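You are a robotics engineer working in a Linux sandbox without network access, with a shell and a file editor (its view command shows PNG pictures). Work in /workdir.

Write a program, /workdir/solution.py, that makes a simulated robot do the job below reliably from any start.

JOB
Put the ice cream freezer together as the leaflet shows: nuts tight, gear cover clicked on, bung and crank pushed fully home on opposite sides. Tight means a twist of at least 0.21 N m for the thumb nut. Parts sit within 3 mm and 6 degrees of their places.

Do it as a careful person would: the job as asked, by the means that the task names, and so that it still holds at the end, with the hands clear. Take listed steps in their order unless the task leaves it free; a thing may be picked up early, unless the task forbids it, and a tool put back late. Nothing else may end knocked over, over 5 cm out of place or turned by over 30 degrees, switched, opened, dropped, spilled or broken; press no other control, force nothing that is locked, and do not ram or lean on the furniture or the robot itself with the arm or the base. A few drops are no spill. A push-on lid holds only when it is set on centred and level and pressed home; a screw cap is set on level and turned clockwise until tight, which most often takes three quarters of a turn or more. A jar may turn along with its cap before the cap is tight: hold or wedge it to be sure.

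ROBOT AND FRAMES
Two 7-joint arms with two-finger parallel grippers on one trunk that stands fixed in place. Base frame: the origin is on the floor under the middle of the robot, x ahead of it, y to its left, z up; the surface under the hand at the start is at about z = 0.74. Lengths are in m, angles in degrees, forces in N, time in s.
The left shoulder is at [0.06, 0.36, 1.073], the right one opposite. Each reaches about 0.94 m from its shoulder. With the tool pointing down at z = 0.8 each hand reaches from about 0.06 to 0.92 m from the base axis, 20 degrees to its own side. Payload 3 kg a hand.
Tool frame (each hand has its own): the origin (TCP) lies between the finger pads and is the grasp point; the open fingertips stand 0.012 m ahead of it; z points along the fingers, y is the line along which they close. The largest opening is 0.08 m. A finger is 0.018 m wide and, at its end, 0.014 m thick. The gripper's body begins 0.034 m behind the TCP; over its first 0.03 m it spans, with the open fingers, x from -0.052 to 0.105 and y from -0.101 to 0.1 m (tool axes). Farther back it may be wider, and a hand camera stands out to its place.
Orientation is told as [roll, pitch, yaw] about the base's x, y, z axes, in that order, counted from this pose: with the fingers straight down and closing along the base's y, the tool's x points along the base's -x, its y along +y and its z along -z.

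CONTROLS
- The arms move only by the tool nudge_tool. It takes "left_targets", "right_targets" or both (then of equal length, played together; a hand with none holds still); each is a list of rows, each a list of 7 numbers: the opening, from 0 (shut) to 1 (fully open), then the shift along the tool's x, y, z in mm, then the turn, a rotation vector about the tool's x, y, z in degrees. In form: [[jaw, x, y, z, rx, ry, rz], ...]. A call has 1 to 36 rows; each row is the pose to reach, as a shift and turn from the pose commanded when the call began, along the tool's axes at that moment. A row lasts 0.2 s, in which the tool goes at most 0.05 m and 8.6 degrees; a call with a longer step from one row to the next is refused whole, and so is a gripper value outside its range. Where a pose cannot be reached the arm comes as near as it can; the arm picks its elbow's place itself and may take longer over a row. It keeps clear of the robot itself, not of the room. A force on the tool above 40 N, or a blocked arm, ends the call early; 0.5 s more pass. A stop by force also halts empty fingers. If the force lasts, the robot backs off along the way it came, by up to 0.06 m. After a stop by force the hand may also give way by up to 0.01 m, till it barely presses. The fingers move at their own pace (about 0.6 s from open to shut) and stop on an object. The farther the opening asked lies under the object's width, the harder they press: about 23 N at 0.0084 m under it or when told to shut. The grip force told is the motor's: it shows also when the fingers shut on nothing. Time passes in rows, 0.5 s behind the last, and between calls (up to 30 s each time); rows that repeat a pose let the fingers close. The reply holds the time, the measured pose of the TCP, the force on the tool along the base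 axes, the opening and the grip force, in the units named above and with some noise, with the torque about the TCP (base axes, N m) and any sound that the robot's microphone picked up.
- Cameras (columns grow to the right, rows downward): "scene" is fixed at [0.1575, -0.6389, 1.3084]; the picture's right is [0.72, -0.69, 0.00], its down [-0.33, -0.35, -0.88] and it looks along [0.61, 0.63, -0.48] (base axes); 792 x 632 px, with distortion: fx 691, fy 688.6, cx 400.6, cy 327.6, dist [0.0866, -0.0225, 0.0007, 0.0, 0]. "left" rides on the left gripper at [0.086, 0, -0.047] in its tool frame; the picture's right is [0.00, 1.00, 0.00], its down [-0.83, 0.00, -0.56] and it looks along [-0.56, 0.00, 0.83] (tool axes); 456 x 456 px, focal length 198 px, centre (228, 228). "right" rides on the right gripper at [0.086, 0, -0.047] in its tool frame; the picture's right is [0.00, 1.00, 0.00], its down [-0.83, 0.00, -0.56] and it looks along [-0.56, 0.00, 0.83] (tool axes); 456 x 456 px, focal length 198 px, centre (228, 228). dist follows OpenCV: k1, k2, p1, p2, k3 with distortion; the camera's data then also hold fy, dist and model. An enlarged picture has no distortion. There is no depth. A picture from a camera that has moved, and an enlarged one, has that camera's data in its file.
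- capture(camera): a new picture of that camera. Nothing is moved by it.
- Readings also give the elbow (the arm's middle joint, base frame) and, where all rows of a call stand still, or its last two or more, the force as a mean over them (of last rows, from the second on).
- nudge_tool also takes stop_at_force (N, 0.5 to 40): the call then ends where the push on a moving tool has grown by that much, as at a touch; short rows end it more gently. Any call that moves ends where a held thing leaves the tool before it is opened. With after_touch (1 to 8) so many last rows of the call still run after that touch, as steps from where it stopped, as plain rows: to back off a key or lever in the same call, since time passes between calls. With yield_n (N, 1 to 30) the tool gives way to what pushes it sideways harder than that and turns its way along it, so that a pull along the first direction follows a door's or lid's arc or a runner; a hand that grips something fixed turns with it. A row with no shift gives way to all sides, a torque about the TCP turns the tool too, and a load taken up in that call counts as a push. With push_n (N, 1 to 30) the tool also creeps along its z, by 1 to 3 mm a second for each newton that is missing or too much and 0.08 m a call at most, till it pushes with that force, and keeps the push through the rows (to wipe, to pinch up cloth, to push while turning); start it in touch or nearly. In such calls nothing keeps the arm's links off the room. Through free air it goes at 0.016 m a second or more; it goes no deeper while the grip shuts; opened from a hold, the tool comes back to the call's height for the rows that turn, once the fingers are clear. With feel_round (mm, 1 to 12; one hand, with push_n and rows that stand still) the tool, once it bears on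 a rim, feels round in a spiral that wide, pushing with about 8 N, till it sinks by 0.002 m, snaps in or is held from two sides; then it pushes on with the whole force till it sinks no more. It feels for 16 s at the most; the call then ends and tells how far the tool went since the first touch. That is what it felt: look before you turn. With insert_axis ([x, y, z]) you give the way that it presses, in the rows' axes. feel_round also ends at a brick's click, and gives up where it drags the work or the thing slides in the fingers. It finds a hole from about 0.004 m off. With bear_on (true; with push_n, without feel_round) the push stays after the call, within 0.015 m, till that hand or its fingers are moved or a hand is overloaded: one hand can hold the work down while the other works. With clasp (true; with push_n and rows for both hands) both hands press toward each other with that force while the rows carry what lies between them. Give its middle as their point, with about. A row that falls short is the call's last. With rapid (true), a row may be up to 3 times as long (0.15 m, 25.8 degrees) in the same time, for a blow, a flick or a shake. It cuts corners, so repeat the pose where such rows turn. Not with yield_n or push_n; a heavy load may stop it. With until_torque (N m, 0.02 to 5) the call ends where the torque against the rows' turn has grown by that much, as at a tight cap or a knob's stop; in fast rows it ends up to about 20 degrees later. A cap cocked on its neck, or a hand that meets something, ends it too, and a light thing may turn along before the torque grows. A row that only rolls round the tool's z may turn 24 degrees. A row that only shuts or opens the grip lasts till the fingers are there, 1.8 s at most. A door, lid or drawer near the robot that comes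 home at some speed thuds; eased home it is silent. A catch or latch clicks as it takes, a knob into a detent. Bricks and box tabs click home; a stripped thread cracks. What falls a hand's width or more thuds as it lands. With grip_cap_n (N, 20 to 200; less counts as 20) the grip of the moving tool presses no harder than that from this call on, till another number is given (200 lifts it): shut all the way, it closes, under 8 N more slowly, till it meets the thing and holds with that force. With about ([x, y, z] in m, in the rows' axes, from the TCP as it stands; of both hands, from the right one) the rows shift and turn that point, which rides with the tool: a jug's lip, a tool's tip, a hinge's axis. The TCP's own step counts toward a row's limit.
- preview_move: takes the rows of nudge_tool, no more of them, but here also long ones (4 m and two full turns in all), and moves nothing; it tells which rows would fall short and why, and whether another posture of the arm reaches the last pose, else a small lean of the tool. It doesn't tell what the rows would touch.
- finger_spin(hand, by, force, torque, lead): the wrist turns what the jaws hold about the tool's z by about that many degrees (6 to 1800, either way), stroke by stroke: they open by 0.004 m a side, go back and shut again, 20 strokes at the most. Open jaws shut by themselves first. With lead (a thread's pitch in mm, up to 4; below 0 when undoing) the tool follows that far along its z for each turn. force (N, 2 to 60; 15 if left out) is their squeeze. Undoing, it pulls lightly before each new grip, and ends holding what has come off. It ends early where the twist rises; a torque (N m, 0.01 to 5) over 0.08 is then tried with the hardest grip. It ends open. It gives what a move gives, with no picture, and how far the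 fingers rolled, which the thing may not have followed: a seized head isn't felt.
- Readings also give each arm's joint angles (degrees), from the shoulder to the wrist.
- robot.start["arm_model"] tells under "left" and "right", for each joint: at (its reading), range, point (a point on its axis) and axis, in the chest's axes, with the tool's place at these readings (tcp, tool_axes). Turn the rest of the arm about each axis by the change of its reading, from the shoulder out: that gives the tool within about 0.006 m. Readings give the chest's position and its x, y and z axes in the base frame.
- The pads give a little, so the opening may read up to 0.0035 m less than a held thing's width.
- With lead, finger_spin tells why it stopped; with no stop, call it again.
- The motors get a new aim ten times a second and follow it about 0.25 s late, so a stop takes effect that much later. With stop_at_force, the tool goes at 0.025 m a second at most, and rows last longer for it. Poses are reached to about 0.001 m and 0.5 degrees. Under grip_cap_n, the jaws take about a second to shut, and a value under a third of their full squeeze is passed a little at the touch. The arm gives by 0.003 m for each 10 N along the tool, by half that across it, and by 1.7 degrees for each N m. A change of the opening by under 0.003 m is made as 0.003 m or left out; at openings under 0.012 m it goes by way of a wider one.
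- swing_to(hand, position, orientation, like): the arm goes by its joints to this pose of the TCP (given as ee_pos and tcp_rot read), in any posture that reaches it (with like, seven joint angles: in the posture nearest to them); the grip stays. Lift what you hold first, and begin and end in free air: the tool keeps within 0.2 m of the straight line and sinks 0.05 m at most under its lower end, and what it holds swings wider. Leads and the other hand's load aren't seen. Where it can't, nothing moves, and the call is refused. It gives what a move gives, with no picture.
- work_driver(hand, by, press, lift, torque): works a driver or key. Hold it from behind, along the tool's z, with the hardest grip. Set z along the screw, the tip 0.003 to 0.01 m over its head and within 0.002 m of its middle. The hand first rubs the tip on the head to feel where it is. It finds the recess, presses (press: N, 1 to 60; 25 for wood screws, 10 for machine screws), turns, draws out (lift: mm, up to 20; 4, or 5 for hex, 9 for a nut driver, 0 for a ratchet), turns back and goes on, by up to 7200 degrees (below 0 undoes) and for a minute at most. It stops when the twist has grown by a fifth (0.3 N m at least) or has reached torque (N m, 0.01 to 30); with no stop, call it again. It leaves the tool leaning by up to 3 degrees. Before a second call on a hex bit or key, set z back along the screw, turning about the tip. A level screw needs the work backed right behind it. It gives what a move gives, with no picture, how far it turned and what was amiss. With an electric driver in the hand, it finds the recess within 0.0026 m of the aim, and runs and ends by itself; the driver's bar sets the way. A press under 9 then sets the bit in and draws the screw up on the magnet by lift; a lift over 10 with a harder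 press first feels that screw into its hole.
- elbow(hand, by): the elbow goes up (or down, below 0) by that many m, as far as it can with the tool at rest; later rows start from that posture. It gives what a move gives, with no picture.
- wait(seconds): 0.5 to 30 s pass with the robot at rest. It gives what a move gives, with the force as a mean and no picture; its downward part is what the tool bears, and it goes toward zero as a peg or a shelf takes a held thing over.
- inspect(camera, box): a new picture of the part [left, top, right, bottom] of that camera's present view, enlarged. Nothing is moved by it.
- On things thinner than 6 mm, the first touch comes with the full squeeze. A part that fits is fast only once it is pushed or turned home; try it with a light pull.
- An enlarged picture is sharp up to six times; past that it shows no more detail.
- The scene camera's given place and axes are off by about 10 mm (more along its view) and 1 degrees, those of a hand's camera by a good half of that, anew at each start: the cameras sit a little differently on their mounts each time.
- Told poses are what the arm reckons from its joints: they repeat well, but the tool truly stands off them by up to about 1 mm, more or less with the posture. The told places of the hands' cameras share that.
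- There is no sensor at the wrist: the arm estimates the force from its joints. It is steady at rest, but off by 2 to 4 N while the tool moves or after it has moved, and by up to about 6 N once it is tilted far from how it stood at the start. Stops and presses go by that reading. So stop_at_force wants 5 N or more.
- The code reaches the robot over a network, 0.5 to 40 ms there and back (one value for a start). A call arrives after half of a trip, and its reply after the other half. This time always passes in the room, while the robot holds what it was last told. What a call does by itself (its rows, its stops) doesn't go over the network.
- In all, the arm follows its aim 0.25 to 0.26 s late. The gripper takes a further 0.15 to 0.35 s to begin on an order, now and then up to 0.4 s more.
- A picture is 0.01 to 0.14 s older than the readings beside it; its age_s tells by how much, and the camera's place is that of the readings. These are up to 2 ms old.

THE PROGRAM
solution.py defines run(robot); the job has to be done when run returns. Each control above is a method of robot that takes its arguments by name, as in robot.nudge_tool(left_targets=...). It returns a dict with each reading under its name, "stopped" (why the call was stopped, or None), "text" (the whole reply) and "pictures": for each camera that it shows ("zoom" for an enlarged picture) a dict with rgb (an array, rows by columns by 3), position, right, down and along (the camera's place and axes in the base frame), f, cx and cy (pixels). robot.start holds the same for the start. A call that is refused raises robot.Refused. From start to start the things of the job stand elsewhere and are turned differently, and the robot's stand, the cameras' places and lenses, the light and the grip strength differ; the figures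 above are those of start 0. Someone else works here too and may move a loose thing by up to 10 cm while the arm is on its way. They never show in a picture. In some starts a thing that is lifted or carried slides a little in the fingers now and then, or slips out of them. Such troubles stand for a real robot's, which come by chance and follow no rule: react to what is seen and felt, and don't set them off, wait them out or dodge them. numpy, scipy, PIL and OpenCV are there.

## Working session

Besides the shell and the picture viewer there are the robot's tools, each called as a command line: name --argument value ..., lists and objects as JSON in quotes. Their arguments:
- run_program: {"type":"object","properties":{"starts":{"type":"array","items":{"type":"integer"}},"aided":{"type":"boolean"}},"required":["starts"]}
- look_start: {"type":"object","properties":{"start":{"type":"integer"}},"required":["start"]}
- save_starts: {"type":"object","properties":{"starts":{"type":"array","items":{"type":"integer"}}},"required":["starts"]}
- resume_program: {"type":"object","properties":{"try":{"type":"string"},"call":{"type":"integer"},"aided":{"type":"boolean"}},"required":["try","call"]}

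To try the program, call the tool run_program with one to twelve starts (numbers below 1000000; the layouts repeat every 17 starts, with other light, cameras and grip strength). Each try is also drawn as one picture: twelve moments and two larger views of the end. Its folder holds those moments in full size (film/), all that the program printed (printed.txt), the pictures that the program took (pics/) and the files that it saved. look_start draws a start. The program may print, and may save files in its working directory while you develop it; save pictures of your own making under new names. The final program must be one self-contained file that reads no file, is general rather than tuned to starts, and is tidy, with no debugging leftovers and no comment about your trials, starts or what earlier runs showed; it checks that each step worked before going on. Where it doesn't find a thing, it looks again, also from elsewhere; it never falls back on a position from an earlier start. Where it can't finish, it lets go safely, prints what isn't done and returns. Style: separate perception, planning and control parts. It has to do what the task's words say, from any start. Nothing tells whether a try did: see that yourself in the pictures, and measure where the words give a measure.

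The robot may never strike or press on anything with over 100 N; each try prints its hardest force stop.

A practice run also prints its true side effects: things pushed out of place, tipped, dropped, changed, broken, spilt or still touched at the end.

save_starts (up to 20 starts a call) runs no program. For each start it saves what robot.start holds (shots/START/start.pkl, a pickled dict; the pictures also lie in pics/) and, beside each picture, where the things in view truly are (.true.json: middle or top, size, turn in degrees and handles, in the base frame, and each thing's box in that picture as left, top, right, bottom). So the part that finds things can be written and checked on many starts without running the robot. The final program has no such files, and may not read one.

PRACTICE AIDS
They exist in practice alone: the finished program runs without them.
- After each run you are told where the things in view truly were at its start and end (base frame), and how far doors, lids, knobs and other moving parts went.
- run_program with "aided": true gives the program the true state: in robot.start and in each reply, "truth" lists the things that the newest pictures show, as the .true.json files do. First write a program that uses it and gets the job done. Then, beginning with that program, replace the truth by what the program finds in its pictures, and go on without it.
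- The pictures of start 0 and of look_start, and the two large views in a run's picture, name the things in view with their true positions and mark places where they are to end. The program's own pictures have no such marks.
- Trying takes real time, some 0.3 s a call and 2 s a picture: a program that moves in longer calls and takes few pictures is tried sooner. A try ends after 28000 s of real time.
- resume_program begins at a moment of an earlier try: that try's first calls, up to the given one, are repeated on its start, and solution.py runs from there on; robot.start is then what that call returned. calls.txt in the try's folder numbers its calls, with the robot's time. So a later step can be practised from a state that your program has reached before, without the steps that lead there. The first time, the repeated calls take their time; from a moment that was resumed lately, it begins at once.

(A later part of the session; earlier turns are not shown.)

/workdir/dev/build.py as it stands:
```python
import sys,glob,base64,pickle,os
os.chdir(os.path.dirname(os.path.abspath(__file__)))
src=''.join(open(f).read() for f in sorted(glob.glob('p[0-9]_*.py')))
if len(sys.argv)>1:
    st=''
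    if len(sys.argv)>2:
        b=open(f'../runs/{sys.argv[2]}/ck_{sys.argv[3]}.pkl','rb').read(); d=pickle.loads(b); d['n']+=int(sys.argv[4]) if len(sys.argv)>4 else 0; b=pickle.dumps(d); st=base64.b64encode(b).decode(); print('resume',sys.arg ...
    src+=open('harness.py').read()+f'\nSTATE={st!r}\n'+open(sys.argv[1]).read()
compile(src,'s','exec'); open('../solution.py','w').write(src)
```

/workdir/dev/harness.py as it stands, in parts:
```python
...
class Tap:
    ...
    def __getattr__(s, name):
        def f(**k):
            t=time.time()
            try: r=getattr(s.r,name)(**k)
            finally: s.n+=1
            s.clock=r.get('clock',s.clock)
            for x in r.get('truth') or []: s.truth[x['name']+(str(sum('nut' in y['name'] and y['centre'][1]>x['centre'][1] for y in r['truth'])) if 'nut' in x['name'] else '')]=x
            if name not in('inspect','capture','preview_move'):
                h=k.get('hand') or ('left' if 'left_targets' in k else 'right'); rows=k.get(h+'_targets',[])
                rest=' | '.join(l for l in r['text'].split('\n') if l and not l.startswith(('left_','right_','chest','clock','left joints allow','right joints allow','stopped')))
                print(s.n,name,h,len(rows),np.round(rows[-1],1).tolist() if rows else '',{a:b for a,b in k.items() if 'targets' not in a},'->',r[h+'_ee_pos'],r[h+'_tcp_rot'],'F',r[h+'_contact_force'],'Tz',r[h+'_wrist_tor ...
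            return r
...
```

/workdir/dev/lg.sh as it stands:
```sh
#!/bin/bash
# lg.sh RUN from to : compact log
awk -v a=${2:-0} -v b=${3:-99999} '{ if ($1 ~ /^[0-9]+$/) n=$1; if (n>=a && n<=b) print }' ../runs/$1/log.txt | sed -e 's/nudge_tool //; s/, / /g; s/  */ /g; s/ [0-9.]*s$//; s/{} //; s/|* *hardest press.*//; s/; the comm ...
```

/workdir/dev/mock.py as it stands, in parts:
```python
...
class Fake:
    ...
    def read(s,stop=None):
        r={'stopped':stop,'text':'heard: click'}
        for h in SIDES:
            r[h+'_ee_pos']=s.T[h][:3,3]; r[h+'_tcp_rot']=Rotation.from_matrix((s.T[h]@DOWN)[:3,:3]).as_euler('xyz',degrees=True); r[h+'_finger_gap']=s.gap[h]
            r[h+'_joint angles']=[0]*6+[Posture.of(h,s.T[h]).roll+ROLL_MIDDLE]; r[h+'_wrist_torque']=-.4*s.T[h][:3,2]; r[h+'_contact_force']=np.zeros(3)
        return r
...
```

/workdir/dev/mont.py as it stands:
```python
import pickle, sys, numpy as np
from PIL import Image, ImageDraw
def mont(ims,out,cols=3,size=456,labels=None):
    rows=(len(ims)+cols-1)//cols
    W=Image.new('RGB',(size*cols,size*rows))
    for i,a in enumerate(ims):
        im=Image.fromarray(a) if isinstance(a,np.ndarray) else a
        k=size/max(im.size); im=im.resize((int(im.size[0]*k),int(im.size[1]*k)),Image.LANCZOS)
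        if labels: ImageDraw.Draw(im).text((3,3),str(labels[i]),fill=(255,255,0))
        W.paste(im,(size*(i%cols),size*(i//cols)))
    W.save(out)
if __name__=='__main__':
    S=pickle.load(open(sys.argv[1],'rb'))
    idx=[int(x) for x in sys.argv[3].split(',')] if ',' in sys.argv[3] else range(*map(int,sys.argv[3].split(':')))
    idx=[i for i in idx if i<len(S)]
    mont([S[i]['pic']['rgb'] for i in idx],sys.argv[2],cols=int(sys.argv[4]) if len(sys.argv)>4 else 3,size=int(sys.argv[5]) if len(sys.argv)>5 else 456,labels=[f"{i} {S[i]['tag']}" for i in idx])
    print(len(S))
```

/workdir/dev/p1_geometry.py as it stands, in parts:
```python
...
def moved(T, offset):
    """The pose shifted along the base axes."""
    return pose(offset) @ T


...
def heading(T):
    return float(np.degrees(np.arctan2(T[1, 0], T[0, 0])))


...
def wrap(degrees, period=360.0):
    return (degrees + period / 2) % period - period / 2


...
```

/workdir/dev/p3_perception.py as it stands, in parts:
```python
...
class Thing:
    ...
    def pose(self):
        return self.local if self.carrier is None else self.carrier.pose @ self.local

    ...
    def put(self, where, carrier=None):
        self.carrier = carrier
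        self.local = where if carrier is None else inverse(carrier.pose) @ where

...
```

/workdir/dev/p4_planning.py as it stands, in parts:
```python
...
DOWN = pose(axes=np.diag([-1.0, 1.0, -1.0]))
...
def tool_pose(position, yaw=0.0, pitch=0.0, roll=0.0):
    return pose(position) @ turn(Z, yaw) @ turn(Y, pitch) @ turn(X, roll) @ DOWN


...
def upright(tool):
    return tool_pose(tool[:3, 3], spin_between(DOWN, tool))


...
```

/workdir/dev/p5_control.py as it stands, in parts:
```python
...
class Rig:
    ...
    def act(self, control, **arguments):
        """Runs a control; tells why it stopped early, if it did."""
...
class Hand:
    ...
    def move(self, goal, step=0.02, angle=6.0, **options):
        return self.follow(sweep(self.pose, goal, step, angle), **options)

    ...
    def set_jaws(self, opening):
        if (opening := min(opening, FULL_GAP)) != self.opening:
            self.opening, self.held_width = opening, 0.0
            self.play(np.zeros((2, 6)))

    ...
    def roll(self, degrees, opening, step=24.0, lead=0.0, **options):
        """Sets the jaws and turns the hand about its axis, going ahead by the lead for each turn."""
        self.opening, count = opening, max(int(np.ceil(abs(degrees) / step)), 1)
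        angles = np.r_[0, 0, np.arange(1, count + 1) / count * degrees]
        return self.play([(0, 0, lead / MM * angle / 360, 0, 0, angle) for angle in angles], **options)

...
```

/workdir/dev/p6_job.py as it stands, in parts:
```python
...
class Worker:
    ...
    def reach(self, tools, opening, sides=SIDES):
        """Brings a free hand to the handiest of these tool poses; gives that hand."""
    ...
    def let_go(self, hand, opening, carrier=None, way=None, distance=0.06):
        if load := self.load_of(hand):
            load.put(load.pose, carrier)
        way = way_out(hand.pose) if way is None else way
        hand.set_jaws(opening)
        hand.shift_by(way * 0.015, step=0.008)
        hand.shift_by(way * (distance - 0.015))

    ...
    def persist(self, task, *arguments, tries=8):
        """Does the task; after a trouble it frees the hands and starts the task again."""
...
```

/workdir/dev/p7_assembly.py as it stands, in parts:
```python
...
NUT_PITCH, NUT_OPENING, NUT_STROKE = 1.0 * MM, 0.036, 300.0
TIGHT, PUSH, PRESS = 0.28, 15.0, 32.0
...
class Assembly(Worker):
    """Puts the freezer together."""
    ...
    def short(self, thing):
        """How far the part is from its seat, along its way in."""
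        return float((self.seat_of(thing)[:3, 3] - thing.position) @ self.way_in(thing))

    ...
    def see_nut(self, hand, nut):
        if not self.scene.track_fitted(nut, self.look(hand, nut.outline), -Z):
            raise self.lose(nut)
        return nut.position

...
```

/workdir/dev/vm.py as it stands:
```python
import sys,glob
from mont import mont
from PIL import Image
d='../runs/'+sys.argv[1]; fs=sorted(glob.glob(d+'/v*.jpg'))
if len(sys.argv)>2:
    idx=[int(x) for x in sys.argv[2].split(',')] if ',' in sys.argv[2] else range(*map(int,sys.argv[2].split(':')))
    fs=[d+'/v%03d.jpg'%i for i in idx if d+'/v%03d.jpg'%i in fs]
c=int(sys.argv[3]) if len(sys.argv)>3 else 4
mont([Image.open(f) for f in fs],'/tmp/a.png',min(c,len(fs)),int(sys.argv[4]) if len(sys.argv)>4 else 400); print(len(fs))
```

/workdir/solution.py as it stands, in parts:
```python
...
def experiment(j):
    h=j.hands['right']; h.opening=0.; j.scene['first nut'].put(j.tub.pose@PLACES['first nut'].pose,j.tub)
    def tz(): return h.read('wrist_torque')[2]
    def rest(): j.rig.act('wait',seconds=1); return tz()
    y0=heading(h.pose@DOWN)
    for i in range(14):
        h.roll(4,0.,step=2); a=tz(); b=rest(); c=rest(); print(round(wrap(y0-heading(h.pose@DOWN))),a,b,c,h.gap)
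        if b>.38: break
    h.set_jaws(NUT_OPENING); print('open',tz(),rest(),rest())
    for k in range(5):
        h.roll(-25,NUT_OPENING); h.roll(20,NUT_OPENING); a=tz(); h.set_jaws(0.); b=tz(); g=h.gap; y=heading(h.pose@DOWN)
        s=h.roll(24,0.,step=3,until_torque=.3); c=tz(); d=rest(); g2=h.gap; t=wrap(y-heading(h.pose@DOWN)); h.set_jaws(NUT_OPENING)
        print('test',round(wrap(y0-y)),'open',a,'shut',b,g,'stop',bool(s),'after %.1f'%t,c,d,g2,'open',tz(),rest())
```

resume_program --try "036_start52" --call 374

```text
start 52: the program ran to its end; ended at 852 s after 80 calls; force stops 0; side effects: none; picture: runs/037_start52/film.png
truly, at the start (base frame, m): wooden freezer tub middle [0.806, 0.104, 0.839], turned -84.0 degrees; cream can middle [0.8, 0.302, 0.81], turned -78.0 degrees; dasher middle [0.79, 0.429, 0.841], turned -96.0 degrees; can lid middle [0.666, 0.331, 0.754], turned -91.0 degrees; gear frame middle [0.747, -0.123, 0.755], turned -82.0 degrees; drive gear middle [0.587, 0.436, 0.751], turned -82.0 degrees; freezer crank middle [0.684, -0.297, 0.752], turned -68.0 degrees; wooden bung middle [0.592, 0.221, 0.75], turned -92.0 degrees; gear cover middle [0.838, -0.323, 0.761], turned -13.0 degrees; thumb nut middle [0.595, 0.16, 0.747], turned -4.0 degrees; thumb nut middle [0.584, 0.031, 0.747], turned -2.0 degrees
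truly, at the end (base frame, m): wooden freezer tub middle [0.668, 0.05, 0.839], turned -134.0 degrees; dasher middle [0.67, 0.053, 0.855], turned -134.0 degrees; can lid middle [0.669, 0.053, 0.9], turned -98.0 degrees; gear frame middle [0.646, 0.028, 0.933], turned -135.0 degrees; drive gear middle [0.587, 0.436, 0.751], turned -82.0 degrees; freezer crank middle [0.684, -0.297, 0.752], turned -68.0 degrees; wooden bung middle [0.746, 0.131, 0.845], turned -135.0 degrees; thumb nut middle [0.63, 0.26, 0.747], turned -35.0 degrees; thumb nut middle [0.576, -0.288, 0.747], turned 42.0 degrees
0 -0.01 -0.03 -0.05 0.0
1 -0.02 -0.07 -0.08 0.0
2 -0.14 -0.12 -0.1 0.0
2 -0.08 -0.05 -0.05 0.0
3 -0.03 -0.06 -0.06 0.0
3 -0.11 -0.09 -0.11 0.0
4 -0.15 -0.16 -0.15 0.0
4 -0.05 -0.03 -0.04 0.0
5 -0.02 0.0 -0.02 0.0
5 -0.09 -0.08 -0.07 0.0
6 -0.02 -0.02 -0.02 0.0
8 -0.07 -0.08 -0.08 0.0
9 -0.07 -0.09 -0.07 0.0
11 -0.01 -0.04 -0.04 0.0
open -0.05 -0.05 -0.05
test 9 open -0.14 shut -0.06 0.0 stop False after 27.2 0.07 0.04 0.0 open 0.04 0.05
test 24 open 0.15 shut 0.02 0.0 stop False after 127.4 -0.01 -0.02 0.0 open -0.03 -0.01
test 135 open -0.09 shut -0.15 0.0 stop False after 34.0 -0.05 -0.05 0.0 open -0.05 -0.05
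test 166 open -0.22 shut -0.11 0.0 stop False after 8.2 -0.14 -0.01 0.0 open -0.01 0.0
test 173 open 0.03 shut 0.0 0.0 stop False after 3.9 -0.01 -0.05 0.0 open -0.08 -0.09
ALL DONE
```

```bash
cd /workdir/dev; ls ../runs/033_start51 ../runs/033_start55 ../runs/033_start50| grep "ck_.*nut" | tr '\n' ' '; cat > x.py <<'E'
def tighten(j,nut):
    h = j.reach([tool_pose(nut.position + 0.04 * Z, yaw) for yaw in range(0, 360, 15)], NUT_OPENING)
    h.roll(30 - h.wound, NUT_OPENING); seen = j.see_nut(h, nut); h.roll(-180, NUT_OPENING)
    middle = (seen + j.see_nut(h, nut)) / 2
    h.move(pose(middle + 0.0125 * Z, upright(h.pose)[:3, :3]), step=0.004, stop_at_force=10)
    def tz(): return h.read('wrist_torque')[2]
    def rest(): j.rig.act('wait',seconds=.5); return tz()
    def y(): return heading(h.pose@DOWN)
    tot=0
    for k in range(8):
        h.roll(-NUT_STROKE / 2 - h.wound, NUT_OPENING); h.roll(15, NUT_OPENING); h.set_jaws(0.0); a=tz()
        n=min(285,2105-tot); s=h.roll(n, 0.0, lead=NUT_PITCH, until_torque=TIGHT); tot+=n; print('stroke',tot,bool(s),a,tz(),h.gap)
    y0=y()
    for i in range(30):
        h.roll(4,0.,step=2); a=tz(); b=rest(); print(round(tot+(y0-y())%360),a,b,h.gap)
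        if b>.33 and i>8: break
    h.set_jaws(NUT_OPENING); print('open',tz(),rest())
    for k in range(6):
        h.roll(-20-(y0-y())%360*0-(25 if k%2 else 0),NUT_OPENING); h.roll(15,NUT_OPENING); a=tz(); h.set_jaws(0.); b=tz(); g=h.gap; y1=y()
        s=h.roll(24,0.,step=2,until_torque=.3); c=tz(); d=rest(); g2=h.gap; t=wrap(y1-y()); h.set_jaws(NUT_OPENING)
        print('test',round(wrap(y0-y1)),'open',a,'shut',b,g,'stop',bool(s),'after %.1f'%t,c,d,g2,'open',tz(),rest())
    nut.put(moved(nut.pose, -j.short(nut) * Z), j.tub); j.let_go(h, 0.04)
Assembly.tighten=tighten
def experiment(j):
    for _ in range(2): j.persist(j.fit,j.scene[j.to_do[0]],tries=2); j.to_do.pop(0)
E
python3 build.py x.py 033_start51 $(ls ../runs/033_start51 | grep ck_firstnut | head -1 | sed 's/ck_//;s/.pkl//')
```

```text
ck_firstnut_247.pkl ck_secondnut_332.pkl ck_firstnut_225.pkl ck_secondnut_294.pkl ck_firstnut_223.pkl ck_firstnut_237.pkl ck_secondnut_302.pkl ck_secondnut_382.pkl resume 033_start51 call 225
```

resume_program --try "033_start51" --call 225

```text
start 51: the program ran to its end; ended at 946 s after 343 calls; force stops 0; side effects: none; picture: runs/038_start51/film.png
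truly, at the start (base frame, m): wooden freezer tub middle [0.77, 0.102, 0.839], turned -94.0 degrees; cream can middle [0.816, 0.296, 0.81], turned -102.0 degrees; dasher middle [0.861, 0.423, 0.841], turned -85.0 degrees; can lid middle [0.674, 0.299, 0.754], turned -87.0 degrees; gear frame middle [0.75, -0.122, 0.755], turned -95.0 degrees; drive gear middle [0.661, 0.439, 0.751], turned -73.0 degrees; freezer crank middle [0.599, -0.276, 0.752], turned -83.0 degrees; wooden bung middle [0.583, 0.291, 0.75], turned -81.0 degrees; gear cover middle [0.788, -0.272, 0.761], turned 33.0 degrees; thumb nut middle [0.577, 0.187, 0.747], turned 31.0 degrees; thumb nut middle [0.595, 0.122, 0.747], turned -29.0 degrees
truly, at the end (base frame, m): wooden freezer tub middle [0.672, 0.051, 0.839], turned -134.0 degrees; cream can middle [0.674, 0.054, 0.824], turned -100.0 degrees; dasher middle [0.674, 0.053, 0.855], turned -133.0 degrees; can lid middle [0.673, 0.053, 0.9], turned -85.0 degrees; gear frame middle [0.648, 0.029, 0.933], turned -134.0 degrees; drive gear middle [0.661, 0.439, 0.751], turned -73.0 degrees; freezer crank middle [0.599, -0.276, 0.752], turned -83.0 degrees; wooden bung middle [0.75, 0.132, 0.845], turned -134.0 degrees; gear cover middle [0.788, -0.272, 0.761], turned 33.0 degrees; thumb nut middle [0.599, 0.125, 0.935], turned 29.0 degrees; thumb nut middle [0.749, -0.019, 0.935], turned -12.0 degrees
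.09 -0.1 0.0274
2165 -0.04 -0.04 0.0274
2169 -0.02 -0.03 0.0274
2173 -0.02 -0.02 0.0274
2177 0.0 0.0 0.0274
2181 -0.02 -0.02 0.0274
2185 -0.04 -0.04 0.0274
2189 -0.07 -0.06 0.0274
2193 -0.03 -0.03 0.0274
2197 -0.03 -0.02 0.0274
2201 -0.11 -0.11 0.0274
2205 -0.02 -0.04 0.0274
2209 -0.03 -0.01 0.0274
2213 -0.1 -0.1 0.0274
2217 -0.04 -0.02 0.0272
2221 -0.06 -0.03 0.0272
2225 0.04 0.04 0.0272
open 0.03 0.04
test 115 open -0.12 shut -0.09 0.0267 stop False after 24.1 -0.04 -0.07 0.0265 open -0.07 -0.08
test 109 open -0.04 shut -0.05 0.0274 stop False after 23.7 -0.11 -0.09 0.0274 open -0.1 -0.1
test 128 open -0.19 shut -0.16 0.0274 stop True after 11.3 -0.09 -0.02 0.0274 open -0.06 -0.06
test 109 open -0.09 shut -0.16 0.0269 stop True after 13.7 -0.07 -0.03 0.0257 open -0.05 -0.04
test 118 open -0.13 shut -0.33 0.0262 stop True after 5.1 -0.38 -0.32 0.0257 open -0.21 -0.2
test 93 open 0.03 shut 0.13 0.0272 stop False after 24.2 -0.22 -0.27 0.0264 open -0.07 -0.06
stroke 285 False 0.04 0.13 0.0257
stroke 570 False -0.01 -0.06 0.0257
stroke 855 False 0.0 -0.02 0.027
stroke 1140 False -0.12 -0.04 0.027
stroke 1425 False 0.01 0.08 0.0255
stroke 1710 False -0.21 -0.01 0.027
stroke 1995 True -0.1 -0.18 0.027
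stroke 2105 False 0.23 -0.16 0.0257
2109 0.06 0.06 0.0257
2113 0.23 0.16 0.0257
2117 0.08 0.08 0.0257
2121 -0.04 -0.04 0.0257
2125 0.11 0.09 0.0257
2129 -0.06 -0.11 0.0257
2133 -0.12 -0.11 0.0257
2137 0.0 -0.02 0.0257
2141 0.14 0.1 0.0257
2145 0.02 0.0 0.0257
2149 0.01 0.0 0.0257
2153 0.09 0.08 0.0257
2157 0.05 0.05 0.0257
2161 -0.02 -0.04 0.0257
2165 0.04 0.03 0.0257
2169 0.07 0.07 0.0257
2173 0.08 0.07 0.0257
2177 -0.03 -0.03 0.0257
2181 -0.07 -0.08 0.0257
2185 -0.04 -0.03 0.0257
2189 -0.08 -0.11 0.0257
2193 0.04 0.0 0.0257
2197 0.03 0.06 0.0257
2201 0.07 0.13 0.0257
2205 -0.1 -0.14 0.0257
2209 -0.1 -0.06 0.0257
2213 0.08 0.07 0.0257
2217 -0.04 -0.03 0.0257
2221 0.19 0.06 0.0257
2225 -0.02 -0.02 0.0257
open -0.01 -0.03
test 115 open -0.05 shut 0.05 0.0257 stop False after 23.8 0.11 0.05 0.0257 open 0.05 0.07
test 109 open 0.07 shut 0.06 0.0272 stop False after 23.6 -0.04 0.0 0.0272 open -0.01 -0.01
test 128 open 0.01 shut 0.04 0.0269 stop False after 23.9 0.12 0.1 0.0269 open 0.11 0.13
test 122 open 0.07 shut 0.11 0.0274 stop False after 24.1 -0.05 -0.03 0.0272 open 0.0 -0.01
test 141 open -0.01 shut 0.09 0.0274 stop False after 23.8 0.21 -0.02 0.0257 open 0.0 0.0
test 135 open 0.07 shut 0.07 0.0272 stop True after 3.8 -0.02 0.02 0.0272 open 0.03 0.05
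ALL DONE
```

```bash
cd /workdir/runs; head -14 038_start51/printed.txt; grep -l finger_spin */calls.txt | tr '\n' ' '; echo; grep -h -i "finger_spin\|spin" */log.txt */printed.txt | cut -c1-420 | head -30
```

```text
stroke 285 False -0.1 -0.1 0.0255
stroke 570 False 0.03 -0.01 0.0257
stroke 855 False -0.07 0.03 0.027
stroke 1140 False -0.07 0.0 0.027
stroke 1425 False -0.14 0.0 0.0257
stroke 1710 False -0.06 0.0 0.0269
stroke 1995 True -0.06 -0.04 0.0257
stroke 2105 False -0.12 -0.11 0.0274
2109 -0.04 -0.04 0.0274
2113 -0.14 -0.14 0.0274
2117 -0.12 -0.11 0.0274
2121 -0.06 -0.06 0.0274
2125 -0.13 -0.14 0.0274
2129 -0.16 -0.16 0.0274
023_start1/calls.txt 
224 finger_spin right 0  {'hand': 'right', 'by': 1080, 'force': 20, 'torque': 0.3, 'lead': 1.25} -> [0.7476, -0.0161, 0.9438] [-1.0, -0.1, -43.1] F [-0.7, 0.6, -1.9] M [-0.06, -0.06, -0.01] gap 0.0425  fingers rolled: 1080.0 | strokes: 7  107.7s
225 finger_spin right 0  {'hand': 'right', 'by': 1080, 'force': 20, 'torque': 0.3, 'lead': 1.25} -> [0.7471, -0.0159, 0.9405] [-0.9, -0.4, -84.1] F [-1.6, -1.2, -1.4] M [0.21, -0.2, 0.08] gap 0.0425  fingers rolled: 940.0 | strokes: 6  105.0s
226 finger_spin right 0  {'hand': 'right', 'by': 1080, 'force': 20, 'torque': 0.3, 'lead': 1.25} -> [0.7468, -0.0209, 0.9405] [-0.2, -0.2, -83.8] F [-0.5, 0.3, -0.9] M [0.1, -0.11, -0.06] gap 0.0437  fingers rolled: 900.0 | strokes: 6  139.5s
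227 finger_spin right 0  {'hand': 'right', 'by': 1080, 'force': 20, 'torque': 0.3, 'lead': 1.25} -> [0.7467, -0.0252, 0.9399] [-0.1, 0.1, -81.4] F [-0.3, 0.0, -0.4] M [0.09, -0.09, -0.13] gap 0.0418  fingers rolled: 900.0 | strokes: 6  147.6s
```

```bash
cd /workdir/runs; grep -n "^22[2-9]\|^23[0-3]\|^##" 023_start1/log.txt | tail -22 | cut -c1-330; cat 023_start1/printed.txt | tail -20 | cut -c1-400; grep -n "finger_spin" -B12 -A12 023_start1/solution.py | tail -50
```

```text
81:## [223] TRUTH wooden freezer tub [0.669, 0.052, 0.839] -132.0 0 [0.74, 0.939]
82:## [223] TRUTH thumb nut0 [0.55, 0.17, 0.747] -5.0 0 [0.74, 0.755]
83:## [223] TRUTH thumb nut1 [0.747, -0.016, 0.941] 45.0 0 [0.934, 0.949]
84:224 finger_spin right 0  {'hand': 'right', 'by': 1080, 'force': 20, 'torque': 0.3, 'lead': 1.25} -> [0.7476, -0.0161, 0.9438] [-1.0, -0.1, -43.1] F [-0.7, 0.6, -1.9] M [-0.06, -0.06, -0.01] gap 0.0425  fingers rolled: 1080.0 | strokes: 7  107.7s
85:## [224] 0.0032472283195935647 ['stopped', 'text', 'clock', 'chest position', 'chest axes', 'fingers rolled', 'strokes', 'truth', 'pictures'] None
86:225 finger_spin right 0  {'hand': 'right', 'by': 1080, 'force': 20, 'torque': 0.3, 'lead': 1.25} -> [0.7471, -0.0159, 0.9405] [-0.9, -0.4, -84.1] F [-1.6, -1.2, -1.4] M [0.21, -0.2, 0.08] gap 0.0425  fingers rolled: 940.0 | strokes: 6  105.0s
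87:## [225] -4.73080320407826e-05 ['stopped', 'text', 'clock', 'chest position', 'chest axes', 'fingers rolled', 'strokes', 'truth', 'pictures'] None
88:226 finger_spin right 0  {'hand': 'right', 'by': 1080, 'force': 20, 'torque': 0.3, 'lead': 1.25} -> [0.7468, -0.0209, 0.9405] [-0.2, -0.2, -83.8] F [-0.5, 0.3, -0.9] M [0.1, -0.11, -0.06] gap 0.0437  fingers rolled: 900.0 | strokes: 6  139.5s
89:## [226] -6.425038639712444e-05 ['stopped', 'text', 'clock', 'chest position', 'chest axes', 'fingers rolled', 'strokes', 'truth', 'pictures'] None
90:227 finger_spin right 0  {'hand': 'right', 'by': 1080, 'force': 20, 'torque': 0.3, 'lead': 1.25} -> [0.7467, -0.0252, 0.9399] [-0.1, 0.1, -81.4] F [-0.3, 0.0, -0.4] M [0.09, -0.09, -0.13] gap 0.0418  fingers rolled: 900.0 | strokes: 6  147.6s
91:## [227] -0.0006824422015273557 ['stopped', 'text', 'clock', 'chest position', 'chest axes', 'fingers rolled', 'strokes', 'truth', 'pictures'] None
92:228 nudge_tool right 2 [0.5, 0.0, 0.0, 0.0, 0.0, 0.0, 0.0] {} -> [0.7467, -0.0251, 0.9399] [-0.1, 0.1, -81.4] F [-0.3, 0.0, -0.4] M [0.09, -0.08, -0.14] gap 0.0418    1.0s
93:229 nudge_tool right 2 [0.5, 0.0, -0.0, -15.0, 0.0, 0.0, 0.0] {} -> [0.7466, -0.025, 0.9542] [-0.1, 0.1, -81.4] F [-0.2, -0.7, 0.0] M [0.13, -0.1, -0.03] gap 0.0418    0.7s
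94:230 nudge_tool right 3 [0.5, 0.1, -0.1, -45.0, 0.0, 0.0, 0.0] {} -> [0.7468, -0.0251, 0.9996] [-0.1, 0.1, -81.4] F [0.3, 0.1, -0.2] M [0.05, 0.01, -0.02] gap 0.0418    0.8s
96:## [232] review first nut True [  7.1 111.7 178.3] rot [-10.9  -0.5 -37.6] tub [671.1  49.3 740.2] rot [  -0.    -0.3 -134.1]
97:## [232] TRUTH wooden freezer tub [0.67, 0.047, 0.839] -134.0 0 [0.74, 0.939]
98:## [232] TRUTH thumb nut0 [0.55, 0.17, 0.747] -5.0 0 [0.74, 0.755]
99:## [232] TRUTH thumb nut1 [0.747, -0.024, 0.935] 32.0 0 [0.928, 0.943]
100:## [232] checkpoint nut1
101:233 nudge_tool right 21 [0.5, -420.5, -394.4, -120.4, 4.7, 3.3, -106.3] {} -> [0.4185, -0.4992, 1.121] [-0.2, 5.1, 24.9] F [-1.3, -0.1, -0.1] M [0.06, -0.1, -0.01] gap 0.0418    3.2s
111:## [242] Traceback (most recent call last):
131:## [242] real s 635
242 Trouble('no clear way for the left hand') ['<lambda>:1894', 'fit_nut:1759', 'line_up:1683', 'travel:1356']
1752-        self.review(hand, frame, spread(xy=1, z=3, tilt=2, yaw=1))
1753-
1754-    def fit_nut(self, nut):
1755-        hand, grasp, yaw = self.fetch(nut, range(0, 360, 15), fits=lambda grasp: grasp.cost == 0)
1756-        tub = self.scene["tub"]
1757-        stud = apply(self.place_of(nut), np.array([(x, y, z) for x in (-18, 18) for y in (-18, 18) for z in (-10, 45)]) * MM)
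1758-        for height in (0.035, 0.02):
1759-            self.line_up(hand, yaw, height, None, tub.outline, stud)
1760-        checkpoint('over' + nut.name[0])
1761-        self.lower(hand, yaw, -0.002, 7, 0.001)
1762-        truth('nut', 'tub')
1763-        for _ in range(4):
1764:            r = self.rig.act("finger_spin", hand=hand.side, by=1080, force=20, torque=0.3, lead=1.25)
1765-            say(self.height_of(nut), [k for k in r if not k.startswith(('left', 'right'))], r['stopped'])
1766-            if r['stopped']:
1767-                break
1768-        hand.opening = hand.gap
1769-        self.leave(hand, grasp)
1770-        self.review(hand, nut, spread(xy=1, z=5, tilt=2))
1771-
1772-    def fit_gear(self):
1773-        gear = self.scene["gear"]
1774-        turned = heading(self.scene["dasher"].local)
1775-        hand, grasp, yaw = self.fetch(gear, turned + np.arange(4) * 90)
1776-        self.line_up(hand, yaw, 0.034)
```

```bash
cd /workdir/dev; ./lg.sh 036_start52 395 420 200 | grep "^#" | cut -c1-200 | head -20; python3 vm.py 036_start52 24:40 4 400
```

```text
## [398] checkpoint firstnut_398
## [403] find tub 2 None 
## [405] find tub 3 None 
## [408] find tub 4 None 
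## [410] find tub 5 None 
## [412] find tub 6 None 
## [412] TROUBLE the tub was not found ['_run_module_as_main' '_run_code' 'fit' 'find_lost' 'search']
## [412] Traceback (most recent call last):
## [412] real s 666
12
```

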